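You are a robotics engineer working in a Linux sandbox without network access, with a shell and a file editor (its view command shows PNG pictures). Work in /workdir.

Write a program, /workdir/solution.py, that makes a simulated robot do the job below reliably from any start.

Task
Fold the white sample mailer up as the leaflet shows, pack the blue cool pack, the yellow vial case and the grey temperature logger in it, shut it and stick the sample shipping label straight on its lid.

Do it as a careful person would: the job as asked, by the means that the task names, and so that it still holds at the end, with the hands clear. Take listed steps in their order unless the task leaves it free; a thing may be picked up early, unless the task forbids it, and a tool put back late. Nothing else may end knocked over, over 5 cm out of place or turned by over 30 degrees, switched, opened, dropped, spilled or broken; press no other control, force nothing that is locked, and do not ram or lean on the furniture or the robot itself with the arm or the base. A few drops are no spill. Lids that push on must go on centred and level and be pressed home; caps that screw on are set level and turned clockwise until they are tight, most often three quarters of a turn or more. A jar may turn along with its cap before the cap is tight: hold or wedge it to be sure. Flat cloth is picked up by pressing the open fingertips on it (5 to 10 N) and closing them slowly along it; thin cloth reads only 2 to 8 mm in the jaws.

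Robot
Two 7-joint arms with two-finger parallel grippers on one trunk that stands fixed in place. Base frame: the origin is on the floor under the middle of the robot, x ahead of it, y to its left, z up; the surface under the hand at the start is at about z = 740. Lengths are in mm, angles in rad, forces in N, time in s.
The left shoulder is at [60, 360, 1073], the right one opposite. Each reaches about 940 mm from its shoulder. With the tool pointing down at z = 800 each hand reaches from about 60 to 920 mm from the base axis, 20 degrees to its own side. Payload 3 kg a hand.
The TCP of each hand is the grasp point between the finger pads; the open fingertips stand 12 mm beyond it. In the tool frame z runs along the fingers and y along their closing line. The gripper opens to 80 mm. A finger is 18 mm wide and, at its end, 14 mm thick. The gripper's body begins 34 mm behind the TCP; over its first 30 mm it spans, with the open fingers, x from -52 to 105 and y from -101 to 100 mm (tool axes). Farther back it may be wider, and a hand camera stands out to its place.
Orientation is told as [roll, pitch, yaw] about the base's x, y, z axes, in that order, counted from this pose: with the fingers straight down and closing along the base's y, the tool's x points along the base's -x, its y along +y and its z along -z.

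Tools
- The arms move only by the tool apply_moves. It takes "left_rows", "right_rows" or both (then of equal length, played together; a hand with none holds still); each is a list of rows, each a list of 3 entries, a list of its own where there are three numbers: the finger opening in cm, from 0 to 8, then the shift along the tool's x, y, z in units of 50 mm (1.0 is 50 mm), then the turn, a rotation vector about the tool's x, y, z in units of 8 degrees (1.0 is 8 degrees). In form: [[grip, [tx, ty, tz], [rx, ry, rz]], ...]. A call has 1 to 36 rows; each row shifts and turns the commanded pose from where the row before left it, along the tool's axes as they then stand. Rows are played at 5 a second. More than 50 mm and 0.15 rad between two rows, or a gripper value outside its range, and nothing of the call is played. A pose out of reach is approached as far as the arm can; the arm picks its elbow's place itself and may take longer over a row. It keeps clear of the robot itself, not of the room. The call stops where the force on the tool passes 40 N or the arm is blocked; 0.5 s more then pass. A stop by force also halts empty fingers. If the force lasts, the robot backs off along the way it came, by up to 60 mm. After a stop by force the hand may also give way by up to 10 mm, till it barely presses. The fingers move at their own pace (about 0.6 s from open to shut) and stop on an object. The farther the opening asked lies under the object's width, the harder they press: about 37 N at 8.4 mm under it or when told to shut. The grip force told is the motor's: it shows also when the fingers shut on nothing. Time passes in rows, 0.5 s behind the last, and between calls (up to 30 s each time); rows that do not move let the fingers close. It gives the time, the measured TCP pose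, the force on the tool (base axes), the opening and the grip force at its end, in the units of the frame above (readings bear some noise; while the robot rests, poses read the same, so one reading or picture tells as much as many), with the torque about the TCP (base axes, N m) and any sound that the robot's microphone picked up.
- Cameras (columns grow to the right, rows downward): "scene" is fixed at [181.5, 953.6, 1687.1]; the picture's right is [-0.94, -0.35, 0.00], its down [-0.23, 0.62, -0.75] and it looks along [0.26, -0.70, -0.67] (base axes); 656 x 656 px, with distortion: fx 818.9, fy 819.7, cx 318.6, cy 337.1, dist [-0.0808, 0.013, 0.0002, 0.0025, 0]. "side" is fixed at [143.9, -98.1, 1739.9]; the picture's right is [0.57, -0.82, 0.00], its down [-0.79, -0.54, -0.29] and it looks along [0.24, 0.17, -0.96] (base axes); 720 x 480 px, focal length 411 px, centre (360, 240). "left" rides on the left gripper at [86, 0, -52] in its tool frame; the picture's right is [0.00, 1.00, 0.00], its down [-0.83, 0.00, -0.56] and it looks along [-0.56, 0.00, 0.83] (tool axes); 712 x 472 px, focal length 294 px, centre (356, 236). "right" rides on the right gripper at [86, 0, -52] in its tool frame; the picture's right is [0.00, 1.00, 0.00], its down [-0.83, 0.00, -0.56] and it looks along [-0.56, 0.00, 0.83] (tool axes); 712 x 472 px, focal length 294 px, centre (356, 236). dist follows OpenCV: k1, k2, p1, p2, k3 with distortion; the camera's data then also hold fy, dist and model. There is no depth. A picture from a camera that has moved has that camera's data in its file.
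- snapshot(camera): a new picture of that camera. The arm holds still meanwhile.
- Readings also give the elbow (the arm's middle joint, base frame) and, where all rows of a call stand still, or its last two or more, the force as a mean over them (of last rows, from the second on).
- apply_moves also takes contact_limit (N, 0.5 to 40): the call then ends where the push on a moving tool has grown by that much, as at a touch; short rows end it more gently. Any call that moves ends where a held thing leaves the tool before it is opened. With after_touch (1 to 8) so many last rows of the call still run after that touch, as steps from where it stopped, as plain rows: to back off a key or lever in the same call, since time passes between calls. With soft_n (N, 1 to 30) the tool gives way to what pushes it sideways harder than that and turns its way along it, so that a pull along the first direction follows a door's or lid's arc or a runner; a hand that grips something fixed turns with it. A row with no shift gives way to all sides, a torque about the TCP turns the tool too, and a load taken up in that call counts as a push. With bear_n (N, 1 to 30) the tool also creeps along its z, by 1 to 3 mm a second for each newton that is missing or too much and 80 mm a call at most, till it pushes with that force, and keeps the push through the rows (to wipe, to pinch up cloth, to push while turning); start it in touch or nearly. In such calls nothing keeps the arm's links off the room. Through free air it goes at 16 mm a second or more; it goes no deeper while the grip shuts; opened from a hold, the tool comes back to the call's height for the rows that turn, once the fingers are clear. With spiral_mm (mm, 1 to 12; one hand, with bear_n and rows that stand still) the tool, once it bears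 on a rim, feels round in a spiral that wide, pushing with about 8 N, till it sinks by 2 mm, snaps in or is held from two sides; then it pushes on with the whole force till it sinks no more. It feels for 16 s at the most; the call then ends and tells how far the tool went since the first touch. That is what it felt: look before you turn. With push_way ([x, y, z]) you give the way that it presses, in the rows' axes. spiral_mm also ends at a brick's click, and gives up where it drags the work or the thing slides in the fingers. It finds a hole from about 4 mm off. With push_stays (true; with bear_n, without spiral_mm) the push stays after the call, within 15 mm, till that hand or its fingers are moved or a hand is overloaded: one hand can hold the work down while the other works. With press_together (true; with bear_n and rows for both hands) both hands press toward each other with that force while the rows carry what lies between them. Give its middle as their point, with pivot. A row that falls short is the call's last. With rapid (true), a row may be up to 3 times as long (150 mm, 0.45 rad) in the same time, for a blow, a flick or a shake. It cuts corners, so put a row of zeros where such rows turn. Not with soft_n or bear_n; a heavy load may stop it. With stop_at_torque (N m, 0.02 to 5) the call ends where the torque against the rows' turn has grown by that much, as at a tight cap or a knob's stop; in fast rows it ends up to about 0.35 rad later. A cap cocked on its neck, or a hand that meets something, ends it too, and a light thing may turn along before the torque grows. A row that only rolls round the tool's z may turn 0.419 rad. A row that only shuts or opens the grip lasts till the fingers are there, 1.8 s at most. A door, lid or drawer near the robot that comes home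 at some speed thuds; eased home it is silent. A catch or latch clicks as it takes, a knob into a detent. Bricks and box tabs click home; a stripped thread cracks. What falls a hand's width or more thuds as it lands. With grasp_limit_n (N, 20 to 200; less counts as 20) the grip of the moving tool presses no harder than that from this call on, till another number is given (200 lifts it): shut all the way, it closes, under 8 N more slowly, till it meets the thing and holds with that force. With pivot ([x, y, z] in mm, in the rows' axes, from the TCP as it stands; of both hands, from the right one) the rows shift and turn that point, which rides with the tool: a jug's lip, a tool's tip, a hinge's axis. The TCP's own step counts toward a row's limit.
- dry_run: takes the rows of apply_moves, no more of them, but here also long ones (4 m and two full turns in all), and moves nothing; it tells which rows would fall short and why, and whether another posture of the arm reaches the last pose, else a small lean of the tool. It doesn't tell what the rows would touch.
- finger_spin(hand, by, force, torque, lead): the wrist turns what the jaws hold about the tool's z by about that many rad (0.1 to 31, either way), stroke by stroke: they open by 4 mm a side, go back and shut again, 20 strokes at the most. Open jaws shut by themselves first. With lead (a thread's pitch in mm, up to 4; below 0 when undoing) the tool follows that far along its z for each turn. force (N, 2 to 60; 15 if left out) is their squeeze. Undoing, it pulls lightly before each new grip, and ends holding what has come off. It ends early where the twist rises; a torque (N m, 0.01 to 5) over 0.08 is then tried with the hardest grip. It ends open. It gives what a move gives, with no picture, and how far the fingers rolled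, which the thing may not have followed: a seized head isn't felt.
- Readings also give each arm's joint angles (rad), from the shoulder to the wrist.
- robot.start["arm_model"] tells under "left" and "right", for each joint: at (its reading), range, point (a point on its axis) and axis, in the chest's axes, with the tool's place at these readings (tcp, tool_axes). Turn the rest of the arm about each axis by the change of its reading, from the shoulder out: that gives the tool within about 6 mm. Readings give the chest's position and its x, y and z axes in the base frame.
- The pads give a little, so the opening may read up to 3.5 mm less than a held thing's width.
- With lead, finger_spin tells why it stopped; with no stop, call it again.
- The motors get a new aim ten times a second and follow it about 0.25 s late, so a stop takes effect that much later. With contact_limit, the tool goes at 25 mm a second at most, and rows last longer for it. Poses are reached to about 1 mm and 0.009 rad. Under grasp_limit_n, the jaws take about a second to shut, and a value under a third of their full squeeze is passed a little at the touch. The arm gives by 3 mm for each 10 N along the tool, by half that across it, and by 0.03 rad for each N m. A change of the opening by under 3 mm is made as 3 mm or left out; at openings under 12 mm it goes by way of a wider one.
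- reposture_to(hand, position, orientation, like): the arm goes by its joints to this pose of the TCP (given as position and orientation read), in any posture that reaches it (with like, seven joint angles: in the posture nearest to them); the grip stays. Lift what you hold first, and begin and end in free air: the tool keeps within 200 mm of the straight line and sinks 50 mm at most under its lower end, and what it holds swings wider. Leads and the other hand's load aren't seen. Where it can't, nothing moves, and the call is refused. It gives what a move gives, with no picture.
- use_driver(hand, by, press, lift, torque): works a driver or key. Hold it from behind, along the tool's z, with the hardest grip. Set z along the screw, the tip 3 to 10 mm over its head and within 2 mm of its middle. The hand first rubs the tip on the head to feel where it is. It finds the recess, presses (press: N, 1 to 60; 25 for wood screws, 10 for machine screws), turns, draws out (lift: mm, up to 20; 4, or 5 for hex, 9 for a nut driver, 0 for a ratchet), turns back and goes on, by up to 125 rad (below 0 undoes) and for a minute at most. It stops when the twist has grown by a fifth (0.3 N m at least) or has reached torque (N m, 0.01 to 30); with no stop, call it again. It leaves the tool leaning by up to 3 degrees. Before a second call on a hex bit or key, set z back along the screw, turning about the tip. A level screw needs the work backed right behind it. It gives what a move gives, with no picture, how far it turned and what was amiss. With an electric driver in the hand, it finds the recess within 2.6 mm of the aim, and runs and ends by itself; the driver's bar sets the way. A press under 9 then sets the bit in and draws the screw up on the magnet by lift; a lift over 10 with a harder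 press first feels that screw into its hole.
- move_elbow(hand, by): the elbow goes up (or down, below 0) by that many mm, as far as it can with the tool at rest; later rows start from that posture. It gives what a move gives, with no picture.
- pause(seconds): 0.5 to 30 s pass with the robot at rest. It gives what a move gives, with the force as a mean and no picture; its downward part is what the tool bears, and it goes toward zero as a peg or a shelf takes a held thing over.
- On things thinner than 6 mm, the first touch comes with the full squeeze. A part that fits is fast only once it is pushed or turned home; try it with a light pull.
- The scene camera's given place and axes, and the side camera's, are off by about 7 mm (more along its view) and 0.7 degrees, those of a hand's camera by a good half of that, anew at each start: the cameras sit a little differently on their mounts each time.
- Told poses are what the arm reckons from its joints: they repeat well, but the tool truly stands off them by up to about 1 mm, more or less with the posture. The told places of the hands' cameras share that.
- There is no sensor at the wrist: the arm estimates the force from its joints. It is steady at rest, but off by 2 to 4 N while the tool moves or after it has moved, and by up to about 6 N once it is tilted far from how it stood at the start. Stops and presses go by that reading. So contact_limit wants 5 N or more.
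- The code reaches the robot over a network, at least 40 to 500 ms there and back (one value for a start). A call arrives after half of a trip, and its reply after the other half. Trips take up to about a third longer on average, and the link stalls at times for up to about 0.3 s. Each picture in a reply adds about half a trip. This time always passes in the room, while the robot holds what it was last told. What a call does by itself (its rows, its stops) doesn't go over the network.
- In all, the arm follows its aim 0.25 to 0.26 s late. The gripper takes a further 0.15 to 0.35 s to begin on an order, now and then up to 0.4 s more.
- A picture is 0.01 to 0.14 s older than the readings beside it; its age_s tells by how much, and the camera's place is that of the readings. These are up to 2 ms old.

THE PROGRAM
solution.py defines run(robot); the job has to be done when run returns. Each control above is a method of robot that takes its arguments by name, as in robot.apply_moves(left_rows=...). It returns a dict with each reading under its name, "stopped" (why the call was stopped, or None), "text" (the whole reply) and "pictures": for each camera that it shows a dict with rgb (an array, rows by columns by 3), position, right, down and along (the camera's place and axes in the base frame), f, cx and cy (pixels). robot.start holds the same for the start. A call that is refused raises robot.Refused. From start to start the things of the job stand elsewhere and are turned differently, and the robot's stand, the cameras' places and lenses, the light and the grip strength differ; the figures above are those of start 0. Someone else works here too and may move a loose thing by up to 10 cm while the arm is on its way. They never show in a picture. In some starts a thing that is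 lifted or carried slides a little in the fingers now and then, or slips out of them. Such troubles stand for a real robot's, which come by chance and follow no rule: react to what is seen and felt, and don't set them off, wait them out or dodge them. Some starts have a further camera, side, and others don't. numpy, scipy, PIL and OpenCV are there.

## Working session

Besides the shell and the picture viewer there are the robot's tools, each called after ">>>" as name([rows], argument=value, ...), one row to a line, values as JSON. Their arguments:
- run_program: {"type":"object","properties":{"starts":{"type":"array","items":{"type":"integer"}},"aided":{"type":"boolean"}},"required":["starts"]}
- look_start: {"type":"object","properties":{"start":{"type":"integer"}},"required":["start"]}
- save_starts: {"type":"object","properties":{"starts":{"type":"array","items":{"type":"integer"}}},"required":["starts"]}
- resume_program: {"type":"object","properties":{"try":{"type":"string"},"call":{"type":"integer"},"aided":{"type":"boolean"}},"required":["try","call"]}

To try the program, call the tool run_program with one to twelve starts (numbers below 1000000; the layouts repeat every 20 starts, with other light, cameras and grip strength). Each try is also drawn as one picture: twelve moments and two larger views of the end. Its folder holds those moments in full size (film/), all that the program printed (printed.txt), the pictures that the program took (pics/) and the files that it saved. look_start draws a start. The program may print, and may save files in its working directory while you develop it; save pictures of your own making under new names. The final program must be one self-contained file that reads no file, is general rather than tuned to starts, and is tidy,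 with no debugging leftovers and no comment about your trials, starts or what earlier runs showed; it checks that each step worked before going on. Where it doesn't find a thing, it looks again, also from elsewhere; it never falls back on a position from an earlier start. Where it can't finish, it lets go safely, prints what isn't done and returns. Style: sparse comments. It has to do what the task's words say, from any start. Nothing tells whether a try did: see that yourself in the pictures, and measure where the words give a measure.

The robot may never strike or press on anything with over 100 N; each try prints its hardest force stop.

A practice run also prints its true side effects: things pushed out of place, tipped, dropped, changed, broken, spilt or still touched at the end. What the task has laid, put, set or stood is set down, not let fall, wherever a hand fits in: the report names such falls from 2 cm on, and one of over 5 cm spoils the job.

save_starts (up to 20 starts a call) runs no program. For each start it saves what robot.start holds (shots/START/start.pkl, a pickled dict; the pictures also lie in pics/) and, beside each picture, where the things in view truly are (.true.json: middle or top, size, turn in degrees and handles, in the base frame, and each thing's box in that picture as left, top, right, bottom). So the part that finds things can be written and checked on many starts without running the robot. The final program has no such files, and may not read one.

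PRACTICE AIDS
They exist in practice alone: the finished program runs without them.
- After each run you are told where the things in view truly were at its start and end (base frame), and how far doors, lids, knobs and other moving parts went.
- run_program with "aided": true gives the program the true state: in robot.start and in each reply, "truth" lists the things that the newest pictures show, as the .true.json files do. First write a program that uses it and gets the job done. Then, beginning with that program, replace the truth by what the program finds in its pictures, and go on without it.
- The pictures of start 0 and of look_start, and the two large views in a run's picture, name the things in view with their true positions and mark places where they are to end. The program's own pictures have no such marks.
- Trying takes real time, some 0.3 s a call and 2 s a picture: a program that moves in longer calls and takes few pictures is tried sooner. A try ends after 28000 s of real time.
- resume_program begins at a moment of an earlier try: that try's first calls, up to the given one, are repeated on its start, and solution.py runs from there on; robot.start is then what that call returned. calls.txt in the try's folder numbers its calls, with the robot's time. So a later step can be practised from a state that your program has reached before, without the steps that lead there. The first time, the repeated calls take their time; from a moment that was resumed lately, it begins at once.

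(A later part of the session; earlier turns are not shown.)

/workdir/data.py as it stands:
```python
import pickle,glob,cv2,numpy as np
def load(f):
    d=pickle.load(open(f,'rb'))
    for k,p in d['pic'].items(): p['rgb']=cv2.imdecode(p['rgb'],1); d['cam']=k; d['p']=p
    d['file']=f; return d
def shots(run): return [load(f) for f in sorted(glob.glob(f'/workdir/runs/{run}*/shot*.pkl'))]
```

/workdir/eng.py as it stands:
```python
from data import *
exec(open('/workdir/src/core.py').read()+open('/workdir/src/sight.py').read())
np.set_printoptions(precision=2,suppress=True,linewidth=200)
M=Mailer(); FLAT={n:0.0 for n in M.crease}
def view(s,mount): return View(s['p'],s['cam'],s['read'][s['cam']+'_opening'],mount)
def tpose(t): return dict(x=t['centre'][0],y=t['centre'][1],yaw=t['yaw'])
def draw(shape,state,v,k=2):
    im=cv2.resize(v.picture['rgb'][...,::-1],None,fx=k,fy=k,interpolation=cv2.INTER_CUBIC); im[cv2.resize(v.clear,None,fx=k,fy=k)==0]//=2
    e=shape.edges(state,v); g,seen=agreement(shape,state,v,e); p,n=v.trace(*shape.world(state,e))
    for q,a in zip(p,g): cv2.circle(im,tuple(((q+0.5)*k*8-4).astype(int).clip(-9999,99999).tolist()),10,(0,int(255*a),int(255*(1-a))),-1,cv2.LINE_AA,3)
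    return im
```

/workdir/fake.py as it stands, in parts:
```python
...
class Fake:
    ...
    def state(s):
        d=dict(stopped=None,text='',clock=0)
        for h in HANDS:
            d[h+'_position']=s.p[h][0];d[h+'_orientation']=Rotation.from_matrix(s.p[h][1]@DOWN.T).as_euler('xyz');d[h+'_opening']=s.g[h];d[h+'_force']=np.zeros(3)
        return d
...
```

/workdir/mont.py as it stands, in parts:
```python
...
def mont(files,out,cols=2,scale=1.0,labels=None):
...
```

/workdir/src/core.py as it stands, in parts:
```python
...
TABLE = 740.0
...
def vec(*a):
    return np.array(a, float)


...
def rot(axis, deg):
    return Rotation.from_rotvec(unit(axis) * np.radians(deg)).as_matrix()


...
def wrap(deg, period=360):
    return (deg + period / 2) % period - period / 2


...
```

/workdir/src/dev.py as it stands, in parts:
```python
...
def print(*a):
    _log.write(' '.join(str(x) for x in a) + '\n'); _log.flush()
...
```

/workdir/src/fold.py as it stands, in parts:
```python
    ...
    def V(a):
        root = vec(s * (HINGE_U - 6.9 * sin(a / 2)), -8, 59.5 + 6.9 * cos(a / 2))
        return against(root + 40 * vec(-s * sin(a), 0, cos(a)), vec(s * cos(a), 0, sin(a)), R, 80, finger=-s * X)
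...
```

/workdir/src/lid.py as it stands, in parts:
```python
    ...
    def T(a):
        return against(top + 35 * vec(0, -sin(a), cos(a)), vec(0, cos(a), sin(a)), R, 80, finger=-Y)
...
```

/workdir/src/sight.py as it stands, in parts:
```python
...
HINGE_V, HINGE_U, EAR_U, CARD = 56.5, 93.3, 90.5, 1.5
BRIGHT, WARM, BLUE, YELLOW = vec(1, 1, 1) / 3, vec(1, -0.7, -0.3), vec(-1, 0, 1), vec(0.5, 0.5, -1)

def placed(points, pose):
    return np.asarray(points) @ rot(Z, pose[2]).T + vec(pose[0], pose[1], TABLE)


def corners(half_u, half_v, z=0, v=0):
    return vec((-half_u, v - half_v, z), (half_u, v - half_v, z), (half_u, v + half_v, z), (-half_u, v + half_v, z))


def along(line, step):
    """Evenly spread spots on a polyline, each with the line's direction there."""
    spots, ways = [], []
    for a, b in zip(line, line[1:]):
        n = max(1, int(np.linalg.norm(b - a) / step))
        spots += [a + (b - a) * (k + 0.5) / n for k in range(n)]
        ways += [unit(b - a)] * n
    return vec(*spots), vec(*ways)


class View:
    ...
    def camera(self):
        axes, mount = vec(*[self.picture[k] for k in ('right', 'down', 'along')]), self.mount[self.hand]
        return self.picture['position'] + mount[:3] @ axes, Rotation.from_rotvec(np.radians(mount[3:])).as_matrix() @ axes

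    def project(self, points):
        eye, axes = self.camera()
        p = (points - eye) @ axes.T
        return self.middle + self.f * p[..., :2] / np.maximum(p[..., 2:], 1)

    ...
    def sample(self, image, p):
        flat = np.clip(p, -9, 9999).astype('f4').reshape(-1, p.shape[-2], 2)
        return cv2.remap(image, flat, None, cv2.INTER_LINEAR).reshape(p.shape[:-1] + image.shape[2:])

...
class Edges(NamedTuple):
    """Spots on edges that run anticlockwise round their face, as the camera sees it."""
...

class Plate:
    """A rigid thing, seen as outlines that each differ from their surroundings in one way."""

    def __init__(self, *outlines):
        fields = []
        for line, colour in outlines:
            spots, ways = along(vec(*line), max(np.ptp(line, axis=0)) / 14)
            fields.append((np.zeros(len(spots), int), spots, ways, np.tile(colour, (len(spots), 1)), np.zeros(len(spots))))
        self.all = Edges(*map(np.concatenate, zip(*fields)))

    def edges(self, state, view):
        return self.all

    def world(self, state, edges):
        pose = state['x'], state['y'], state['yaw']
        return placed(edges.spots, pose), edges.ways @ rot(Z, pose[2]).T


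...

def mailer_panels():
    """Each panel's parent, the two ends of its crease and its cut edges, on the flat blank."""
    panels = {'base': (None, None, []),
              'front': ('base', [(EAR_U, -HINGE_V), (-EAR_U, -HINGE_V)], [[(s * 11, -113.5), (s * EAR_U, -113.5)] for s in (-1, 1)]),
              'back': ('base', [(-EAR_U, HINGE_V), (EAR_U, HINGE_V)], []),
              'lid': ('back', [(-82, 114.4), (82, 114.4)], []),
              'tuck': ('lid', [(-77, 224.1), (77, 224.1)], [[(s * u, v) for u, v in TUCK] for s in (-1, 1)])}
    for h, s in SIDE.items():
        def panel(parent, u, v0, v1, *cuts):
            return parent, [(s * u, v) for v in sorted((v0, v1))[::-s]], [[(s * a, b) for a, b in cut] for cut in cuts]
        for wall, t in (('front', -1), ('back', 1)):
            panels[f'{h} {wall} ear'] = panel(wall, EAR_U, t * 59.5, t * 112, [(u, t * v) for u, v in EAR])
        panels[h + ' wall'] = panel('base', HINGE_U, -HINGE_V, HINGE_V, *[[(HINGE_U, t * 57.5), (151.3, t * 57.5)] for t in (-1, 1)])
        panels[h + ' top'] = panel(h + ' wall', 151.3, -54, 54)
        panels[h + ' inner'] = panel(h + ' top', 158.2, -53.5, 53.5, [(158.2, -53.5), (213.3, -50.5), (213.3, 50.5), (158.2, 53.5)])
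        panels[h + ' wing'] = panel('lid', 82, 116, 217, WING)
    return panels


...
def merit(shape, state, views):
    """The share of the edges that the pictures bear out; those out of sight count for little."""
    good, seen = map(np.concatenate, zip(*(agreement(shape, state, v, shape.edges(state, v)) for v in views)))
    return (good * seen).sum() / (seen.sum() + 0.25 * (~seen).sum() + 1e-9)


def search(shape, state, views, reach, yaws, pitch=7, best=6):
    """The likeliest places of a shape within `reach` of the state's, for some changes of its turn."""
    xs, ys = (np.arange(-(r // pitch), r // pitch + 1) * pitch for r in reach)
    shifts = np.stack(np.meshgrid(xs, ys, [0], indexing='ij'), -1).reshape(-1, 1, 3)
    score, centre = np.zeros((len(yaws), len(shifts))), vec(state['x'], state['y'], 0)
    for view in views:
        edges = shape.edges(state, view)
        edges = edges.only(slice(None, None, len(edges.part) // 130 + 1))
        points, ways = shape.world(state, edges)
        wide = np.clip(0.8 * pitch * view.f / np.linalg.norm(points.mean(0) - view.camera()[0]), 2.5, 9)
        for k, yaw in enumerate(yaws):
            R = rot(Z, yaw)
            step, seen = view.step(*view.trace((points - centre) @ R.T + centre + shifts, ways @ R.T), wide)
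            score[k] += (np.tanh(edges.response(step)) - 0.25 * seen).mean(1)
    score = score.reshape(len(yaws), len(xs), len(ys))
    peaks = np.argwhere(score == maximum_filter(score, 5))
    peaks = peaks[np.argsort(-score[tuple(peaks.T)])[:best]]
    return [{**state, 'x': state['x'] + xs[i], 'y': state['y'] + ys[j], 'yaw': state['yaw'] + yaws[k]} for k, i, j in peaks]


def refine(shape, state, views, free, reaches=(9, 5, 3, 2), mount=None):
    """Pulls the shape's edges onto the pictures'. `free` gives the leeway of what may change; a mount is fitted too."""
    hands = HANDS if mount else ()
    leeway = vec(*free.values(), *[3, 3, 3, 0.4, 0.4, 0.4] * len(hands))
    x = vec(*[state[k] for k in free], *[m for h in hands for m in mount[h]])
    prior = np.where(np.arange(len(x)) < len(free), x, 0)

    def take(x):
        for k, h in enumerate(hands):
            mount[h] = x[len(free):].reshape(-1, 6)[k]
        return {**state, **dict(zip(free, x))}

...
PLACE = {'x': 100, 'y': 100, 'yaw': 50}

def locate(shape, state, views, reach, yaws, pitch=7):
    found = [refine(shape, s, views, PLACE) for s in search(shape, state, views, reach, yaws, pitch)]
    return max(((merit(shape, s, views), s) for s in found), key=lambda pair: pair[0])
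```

View /workdir/v/a.png

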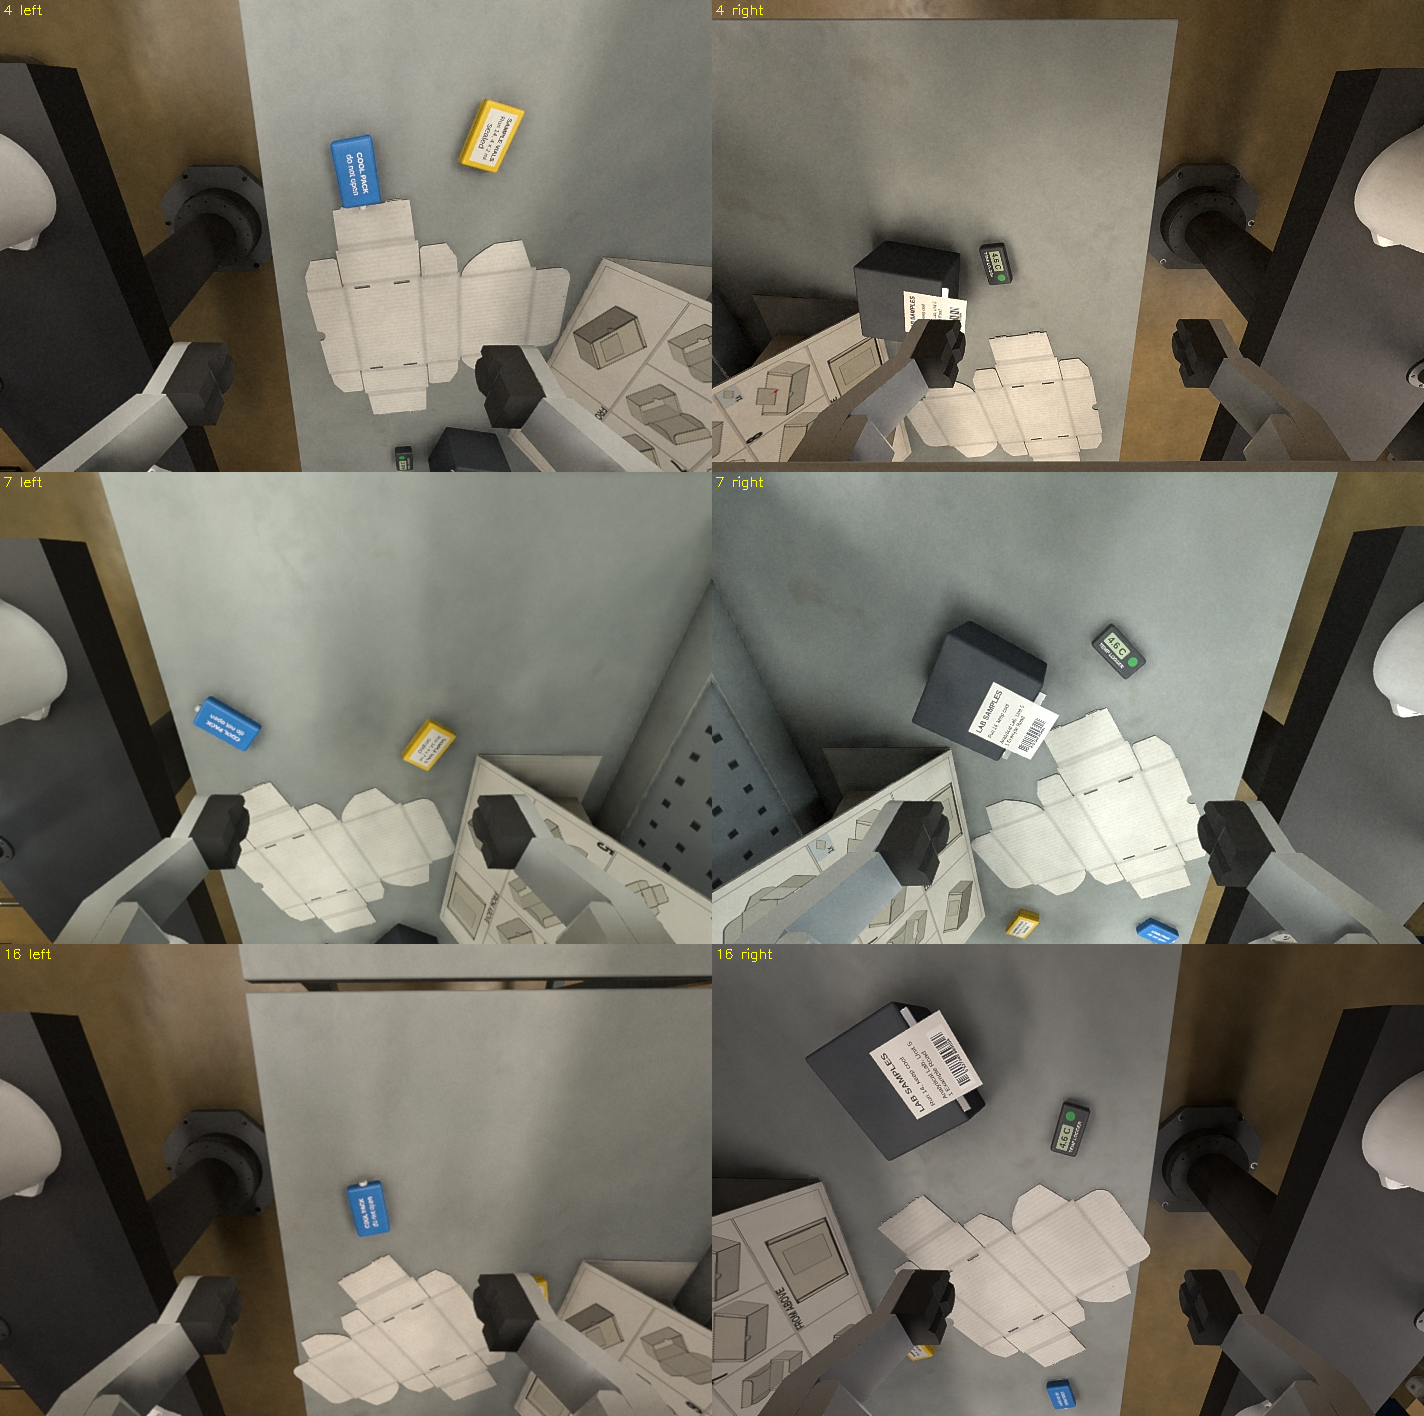

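```bash
cd /workdir; cat > t2.py <<'E'
from eng import *; from mont import mont
ims=[]
for r in (0,4,7):
    S=shots(f'051_start{r}'); st,mount=pickle.load(open(f'v/cal{r}.pkl','rb')); T=S[-1]['truth']
    for s,n,z,k in zip(S[8:],('blue cool pack','yellow vial case','grey temperature logger','sample shipping label'),(17,18,16,75),(3,3,3,1.8)):
        v=view(s,mount); t=T[n]; g=(np.arange(360)-179.5)/k
        P=np.stack(np.meshgrid(g,-g,[z]),-1)[:,:,0]
        im=v.sample(v.picture['rgb'][...,::-1].copy(),v.project(placed(P,(*t['centre'][:2],t['yaw']))))
        for q in range(-100,101,10):
            c=int(180+q*k); L=8 if q%50 else 16
            cv2.line(im,(c,359),(c,359-L),(0,0,255)); cv2.line(im,(0,c),(L,c),(0,0,255))
        ims.append(im)
mont(ims,'v/a.png',4,1.0)
E
python3 t2.py
```

```text
(no output)
```

View /workdir/v/a.png

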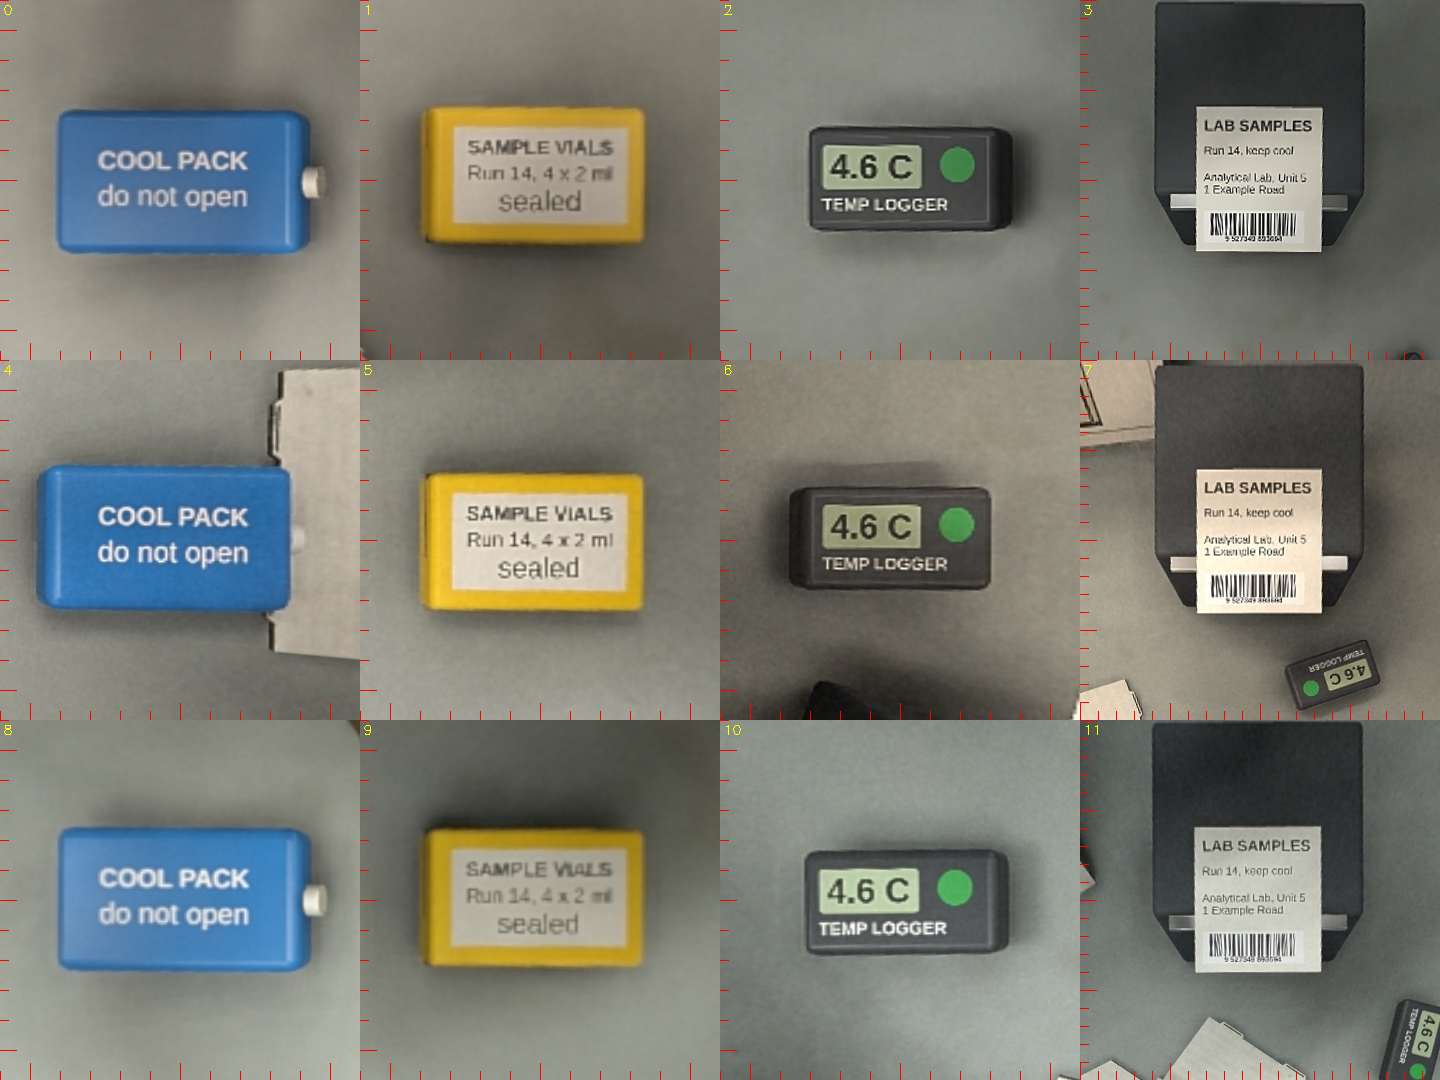

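```bash
cd /workdir; cp -r src old/src_051; python3 - <<'E'
s=open('src/sight.py').read()
a=s.index('class Plate:'); b=s.index('def mailer_panels')
s=s[:a]+'''class Solid:
    """A rigid thing: a coloured box given by its three ranges, and marks that each stand out in their own colour."""

    def __init__(self, ranges, colour, *marks):
        self.ranges, self.colour, self.marks = ranges, colour, list(marks)

    def edges(self, state, view):
        lines = list(self.marks)
        if self.colour is not None:
            eye = (view.camera()[0] - placed(0 * Z, spot(state))) @ rot(Z, state['yaw'])
            rim = outline(*self.ranges[:2], 0)
            for a, b in zip(rim, rim[1:]):
                z = 1 if np.cross(b - a, eye - a)[2] < -0.12 * eye[2] * np.linalg.norm(b - a) else self.ranges[2][1] - 1
                lines.append((vec(0.94 * a + 0.06 * b, 0.06 * a + 0.94 * b) + z * Z, self.colour))
        fields = []
        for line, colour in lines:
            spots, ways = along(line, max(np.ptp(line, axis=0).max() / 25, 5))
            fields.append((np.zeros(len(spots), int), spots, ways, np.tile(colour, (len(spots), 1)), np.zeros(len(spots))))
        return Edges(*map(np.concatenate, zip(*fields)))

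    def world(self, state, edges):
        return placed(edges.spots, spot(state)), edges.ways @ rot(Z, state['yaw']).T


ITEMS = {'cool pack': Solid(((-40.5, 40.5), (-24, 24), (0, 17)), 2 * BLUE),
         'vial case': Solid(((-35.5, 35.5), (-22.5, 22.5), (0, 18)), 2 * YELLOW),
         'logger': Solid(((-32.5, 32.5), (-17.5, 17.5), (0, 16)), -3 * BRIGHT, (outline((-26, 7), (-3, 11.5), 16), 2 * BRIGHT))}
FEEDER = Solid(((-59, 59), (-16, 101), (0, 75)), -2 * BRIGHT, (outline((-35, 35), (-40, 40), 75), 3 * BRIGHT))
LEAFLET = Solid(None, None, (vec((-210, 75, 150), (-210, 0, 2), (210, 0, 2), (210, 75, 150)), 9 * WARM + BRIGHT))
BENCH = Solid(None, None, (vec((-480, 0, 0), (480, 0, 0)), vec(-1, 0, 3)))


'''+s[b:]
a=s.index('def corners('); b=s.index('def along(')
s=s[:a]+'''def spot(state):
    return state['x'], state['y'], state['yaw']


def outline(u, v, z):
    return vec(*[(u[i], v[j], z) for i, j in ((0, 0), (1, 0), (1, 1), (0, 1), (0, 0))])


'''+s[b:]
s=s.replace("[3, 3, 3, 0.4, 0.4, 0.4]","[4, 4, 7, 0.5, 0.5, 0.5]")
s=s.replace("def locate(shape, state, views, reach, yaws, pitch=7):\n    found = [refine(shape, s, views, PLACE) for s in search(shape, state, views, reach, yaws, pitch)]",
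"def locate(shape, state, views, reach, yaws, pitch=7, best=6):\n    found = [refine(shape, s, views, PLACE) for s in search(shape, state, views, reach, yaws, pitch, best)]")
s=s.replace("def search(shape, state, views, reach, yaws, pitch=7, best=6):","def search(shape, state, views, reach, yaws, pitch, best):")
s+='''

def patches(shape, view, nearest):
    """The spots of the bench where something of a solid's size stands out most in its colour."""
    (u, v, z), pitch = shape.ranges, 5
    spots = np.stack(np.meshgrid(np.arange(nearest, nearest + 520, pitch), np.arange(-650, 650, pitch), [TABLE + z[1]]), -1)[:, :, 0]
    p, size = view.project(spots), int(np.ptp(v) / pitch) | 1
    tint, seen = view.sample(view.log, p) @ shape.colour, view.sample(view.clear, p).astype(float)
    mean = lambda n: cv2.blur(tint * seen, (n, n)) / (cv2.blur(seen, (n, n)) + 0.05)
    score = seen * (mean(size) - mean(3 * size))
    peaks = (score == maximum_filter(score, 2 * size)) & (score > 0.2)
    return spots[peaks][np.argsort(-score[peaks])[:3], :2]


def discover(shape, views, nearest):
    """A solid's likeliest place in any one of the pictures, with its merit."""
    reach = (np.ptp(shape.ranges[1]) * 0.55,) * 2
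    found = [locate(shape, dict(x=x, y=y, yaw=0), [view], reach, np.arange(0, 360, 12), 6, 2) for view in views for x, y in patches(shape, view, nearest)]
    return max(found, key=lambda pair: pair[0], default=(0, None))
'''
open('src/sight.py','w').write(s)
E
cat > t3.py <<'E'
from eng import *; import time
N={'cool pack':'blue cool pack','vial case':'yellow vial case','logger':'grey temperature logger'}
for r in (0,3,4,7,12,16,9,25):
    S=shots(f'051_start{r}'); st,mount=pickle.load(open(f'v/cal{r}.pkl','rb')); T=S[-1]['truth']; V=[view(s,mount) for s in S[:8]]
    t0=time.time(); m,e=locate(BENCH,dict(x=380,y=0,yaw=-90),V[:2],(190,0),np.arange(-5,5.1,1),4); print(r,f'edge {m:.2f}',vec(*spot(e)),f'{time.time()-t0:.1f}s',end=' | ')
    t0=time.time(); m,l=locate(LEAFLET,dict(x=e['x']+450,y=0,yaw=-90),V,(120,300),np.arange(-8,9,4),10); t=T.get('mailer leaflet'); print(f'leaf {m:.2f}',vec(*spot(l)),t and (t['centre'],t['yaw']),f'{time.time()-t0:.1f}s')
    for n,sh in {**ITEMS,'sample shipping label':FEEDER}.items():
        t0=time.time(); m,s=discover(sh,V,e['x']); t=T.get(N.get(n,n))
        print('    ',n[:6],f'{m:.2f}',vec(s['x']-t['centre'][0],s['y']-t['centre'][1],wrap(s['yaw']-t['yaw'],360 if sh is FEEDER else 180)).round(1) if t else spot(s),f'{time.time()-t0:.1f}s',end='')
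    print()
E
python3 t3.py
```

```text
0 edge 0.72 [301.36   0.   -89.98] 0.1s | leaf 0.50 [756.85 100.03 -91.06] ([852.0, 98.0, 873.0], -91.0) 0.7s
     cool p 0.99 [ 3.6 -0.5 -0.6] 0.7s     vial c 0.99 [-1.3  1.7 -0.4] 0.6s     logger 0.86 [ 0.1  0.7 -3.6] 0.6s     sample 0.42 [-307.7 -261.8  123.1] 4.4s
3 edge 0.82 [449.73   0.   -89.96] 0.0s | leaf 0.60 [908.78 -28.04 -85.64] None 0.7s
     cool p 0.99 [ 1.   0.  -0.1] 0.8s     vial c 0.98 [-0.  -1.6 -1.4] 0.7s     logger 0.66 [ 1.2 -1.2 -0.2] 0.7s     sample 0.48 [ 20.3  55.4 -89.7] 4.6s
4 edge 0.94 [401.    -0.   -90.03] 0.0s | leaf 0.65 [851.51  47.9  -95.49] None 0.7s
     cool p 0.99 [ 0.3  3.2 -0.6] 0.5s     vial c 0.99 [0.8 0.3 0.2] 0.8s     logger 0.88 [ 0.1  1.3 -0.4] 0.7s     sample 0.41 [-355.2  398.2  101.6] 4.7s
7 edge 0.65 [251.31   0.   -90.05] 0.1s | leaf 0.70 [698.7   -6.38 -90.5 ] ([794.0, -6.0, 873.0], -91.0) 0.8s
     cool p 0.98 [ 1.  -3.2 -0.1] 0.8s     vial c 0.98 [ 1.2 -1.4  0.3] 0.7s     logger 0.63 [-127.5  603.9   12. ] 0.7s     sample 0.80 [-1.5  1.5 -1.2] 4.9s
12 edge 0.65 [250.76  -0.   -89.99] 0.0s | leaf 0.62 [694.05 145.8  -92.24] ([791.0, 142.0, 873.0], -92.0) 0.7s
     cool p 0.99 [0.5 0.6 0.1] 0.5s     vial c 0.99 [-1.1 -1.4  0. ] 0.6s     logger 0.64 [ -9.6  12.6 -43.5] 0.7s     sample 0.76 [ 0.1 -0.8  0.8] 4.7s
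16 edge 0.89 [401.69   0.   -89.88] 0.0s | leaf 0.59 [875.91 -69.72 -91.9 ] None 0.7s
     cool p 0.99 [ 0.7  1.  -1. ] 0.6s     vial c 0.99 [-1.7  1.4  0.5] 0.6s     logger 0.65 [2.5 2.5 0.2] 0.6s     sample 0.39 [-277.2  312.5  109.7] 4.6s
9 edge 0.73 [401.12   0.   -89.98] 0.0s | leaf 0.62 [849.82 -82.39 -86.41] ([946.0, -76.0, 873.0], -87.0) 0.7s
     cool p 0.99 [ 2.4 -0.9  0. ] 0.6s     vial c 0.97 [ 0.  -1.8  0.2] 0.5s     logger 0.79 [ 0.8 -0.4 -1.5] 0.6s     sample 0.75 [-2.3  2.2 -0.7] 4.5s
25 edge 0.77 [301.39   0.   -90.01] 0.0s | leaf 0.42 [776.3   43.34 -91.73] ([871.0, 38.0, 873.0], -92.0) 0.7s
     cool p 0.96 [-0.7  1.6 -0.4] 0.8s     vial c 0.99 [ 0.2 -2.1 -0.8] 0.6s     logger 0.60 [170.5 561.6 -86.5] 0.7s     sample 0.62 [-1.   0.6 -0.2] 4.2s
```

```bash
cd /workdir; cat > t4.py <<'E'
from eng import *; from mont import mont
ims=[]
for r in (0,7,12,25):
    S=shots(f'051_start{r}'); st,mount=pickle.load(open(f'v/cal{r}.pkl','rb')); T=S[-1]['truth']; V=[view(s,mount) for s in S[:8]]
    for n,sh in (('grey temperature logger',ITEMS['logger']),('sample shipping label',FEEDER)):
        t=tpose(T[n]); ms=[merit(sh,refine(sh,t,[v],PLACE),[v]) for v in V]; print(r,n[:6],vec(*ms))
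        v=V[1]; im=draw(sh,refine(sh,t,[v],PLACE),v); c=(v.project(placed(vec(0,0,30),spot(t)))*2).astype(int)
        ims.append(cv2.getRectSubPix(im,(340,340),(float(c[0]),float(c[1]))))
mont(ims,'v/a.png',4,1.0)
E
python3 t4.py
```

```text
0 grey t [0.86 0.98 0.   0.   0.   0.68 0.   0.  ]
0 sample [0.61 0.8  0.75 0.81 0.31 0.   0.32 0.8 ]
7 grey t [0.   0.96 0.   0.   0.   0.   0.   0.  ]
7 sample [0.54 0.76 0.77 0.8  0.47 0.   0.46 0.82]
12 grey t [0.85 0.96 0.79 0.91 0.   0.95 0.   0.93]
12 sample [0.39 0.76 0.63 0.66 0.61 0.3  0.6  0.64]
25 grey t [0.   0.98 0.   0.   0.   0.24 0.   0.1 ]
25 sample [0.23 0.72 0.56 0.54 0.62 0.26 0.61 0.57]
```

View /workdir/v/a.png

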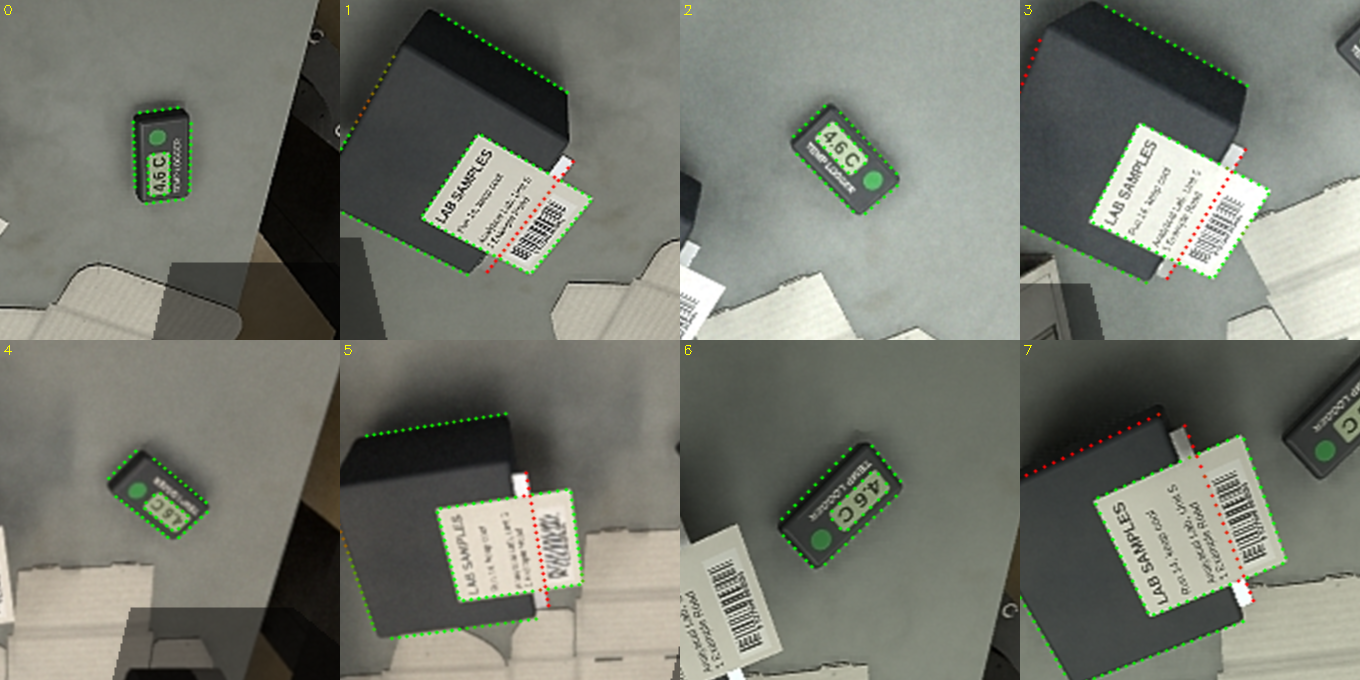

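```bash
cd /workdir; python3 - <<'E'
s=open('src/sight.py').read()
s=s.replace('''    """A rigid thing: a coloured box given by its three ranges, and marks that each stand out in their own colour."""

    def __init__(self, ranges, colour, *marks):
        self.ranges, self.colour, self.marks = ranges, colour, list(marks)
''','''    """A rigid thing: a coloured box by its three ranges, outlines on it, and the size and colour of a patch on its top."""

    def __init__(self, ranges=None, colour=None, marks=(), patch=None):
        self.ranges, self.colour, self.marks, self.patch = ranges, colour, marks, patch
''')
a=s.index("ITEMS = {"); b=s.index("def mailer_panels")
s=s[:a]+'''ITEMS = {'cool pack': Solid(((-40.5, 40.5), (-24, 24), (0, 17)), 2 * BLUE, patch=(45, BLUE)),
         'vial case': Solid(((-35.5, 35.5), (-22.5, 22.5), (0, 18)), 2 * YELLOW, patch=(45, YELLOW)),
         'logger': Solid(((-32.5, 32.5), (-17.5, 17.5), (0, 16)), -3 * BRIGHT, [(outline((-26, 7), (-3, 11.5), 16), 2 * BRIGHT)], (12, GREEN))}
FEEDER = Solid(((-58, 58), (-12, 99), (0, 75)), -2 * BRIGHT, [(outline((-35, 35), (-40, 40), 75), 3 * BRIGHT)], (55, BRIGHT))
LEAFLET = Solid(marks=[(vec((-210, 75, 150), (-210, 0, 2), (210, 0, 2), (210, 75, 150)), 9 * WARM + BRIGHT)])
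BENCH = Solid(marks=[(vec((-480, 0, 0), (480, 0, 0)), vec(-1, 0, 3))])


'''+s[b:]
s=s.replace("BRIGHT, WARM, BLUE, YELLOW = vec(1, 1, 1) / 3, vec(1, -0.7, -0.3), vec(-1, 0, 1), vec(0.5, 0.5, -1)","BRIGHT, WARM = vec(1, 1, 1) / 3, vec(1, -0.7, -0.3)\nBLUE, YELLOW, GREEN = vec(-1, 0, 1), vec(0.5, 0.5, -1), vec(-1.2, 2, -0.8)")
a=s.index("def patches(")
s=s[:a]+'''def patches(shape, view, edge):
    """The places on the bench where a solid's patch of colour stands out most."""
    (size, colour), pitch = shape.patch, 4
    spots = np.stack(np.meshgrid(np.arange(edge, edge + 500, pitch), np.arange(-650, 650, pitch), [TABLE + shape.ranges[2][1]]), -1)[:, :, 0]
    p, n = view.project(spots), size // pitch | 1
    tint, seen = view.sample(view.log, p) @ colour, view.sample(view.clear, p).astype(float)
    mean = lambda n: cv2.blur(tint * seen, (n, n)) / (cv2.blur(seen, (n, n)) + 0.05)
    score = seen * (mean(n) - mean(3 * n))
    peaks = (score == maximum_filter(score, 15)) & (score > 0.15)
    return spots[peaks][np.argsort(-score[peaks])[:3], :2]


def discover(shape, views, edge):
    """A solid's likeliest place in any one of the pictures, with its merit."""
    found = [locate(shape, dict(x=x, y=y, yaw=0), [view], (24, 24), np.arange(0, 360, 12), 6, 2) for view in views for x, y in patches(shape, view, edge)]
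    return max(found, key=lambda pair: pair[0], default=(0, None))
'''
open('src/sight.py','w').write(s)
E
python3 t3.py | grep -v edge
```

```text
     cool p 0.99 [ 3.6 -0.5 -0.2] 0.5s     vial c 0.99 [-1.3  1.6 -0.3] 0.6s     logger 0.98 [-0.   0.4 -0.3] 0.7s     sample 0.87 [ 0.8  1.  -0.9] 1.3s
     cool p 0.99 [ 1.   0.1 -0.3] 0.7s     vial c 0.98 [-0.9 -2.  -0.2] 0.6s     logger 0.78 [-1.4 -0.6  1.2] 0.8s     sample 0.80 [-0.6 -0.2  0.5] 1.2s
     cool p 0.99 [ 0.1  3.2 -1. ] 0.5s     vial c 0.99 [0.6 0.5 0. ] 0.5s     logger 0.98 [-0.4  0.3  0.1] 0.7s     sample 0.39 [-194.6 -227.4    8.6] 1.3s
     cool p 0.98 [ 1.2 -3.1 -0.4] 0.7s     vial c 0.98 [ 0.9 -1.6 -0.3] 0.7s     logger 0.96 [-0.1  0.3  0.9] 0.8s     sample 0.89 [ 2.3 -1.2 -0.2] 1.3s
     cool p 0.99 [ 0.5  0.5 -0. ] 0.4s     vial c 0.99 [-1.2 -1.4 -0.1] 0.6s     logger 0.96 [ 0.9 -0.5  0.4] 0.6s     sample 0.61 [-0.4  2.1  0.5] 1.3s
     cool p 0.99 [ 0.7  1.  -2.1] 0.6s     vial c 0.99 [-1.8  1.6  0.7] 0.5s     logger 0.97 [1.4 1.7 0.9] 0.7s     sample 0.82 [ 2.3  1.4 -0.6] 1.1s
     cool p 0.99 [ 2.8 -0.8 -0.1] 0.5s     vial c 0.97 [ 0.1 -1.9  0.1] 0.5s     logger 0.98 [ 0.6 -0.2  0. ] 0.6s     sample 0.82 [ 1.8 -0.6 -0.1] 1.1s
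     cool p 0.96 [-0.8  1.5 -0.6] 0.6s     vial c 0.99 [ 0.2 -2.1 -0.8] 0.6s     logger 0.98 [1.7 0.2 1.2] 0.7s     sample 0.71 [1.5 0.6 0.2] 1.1s
```

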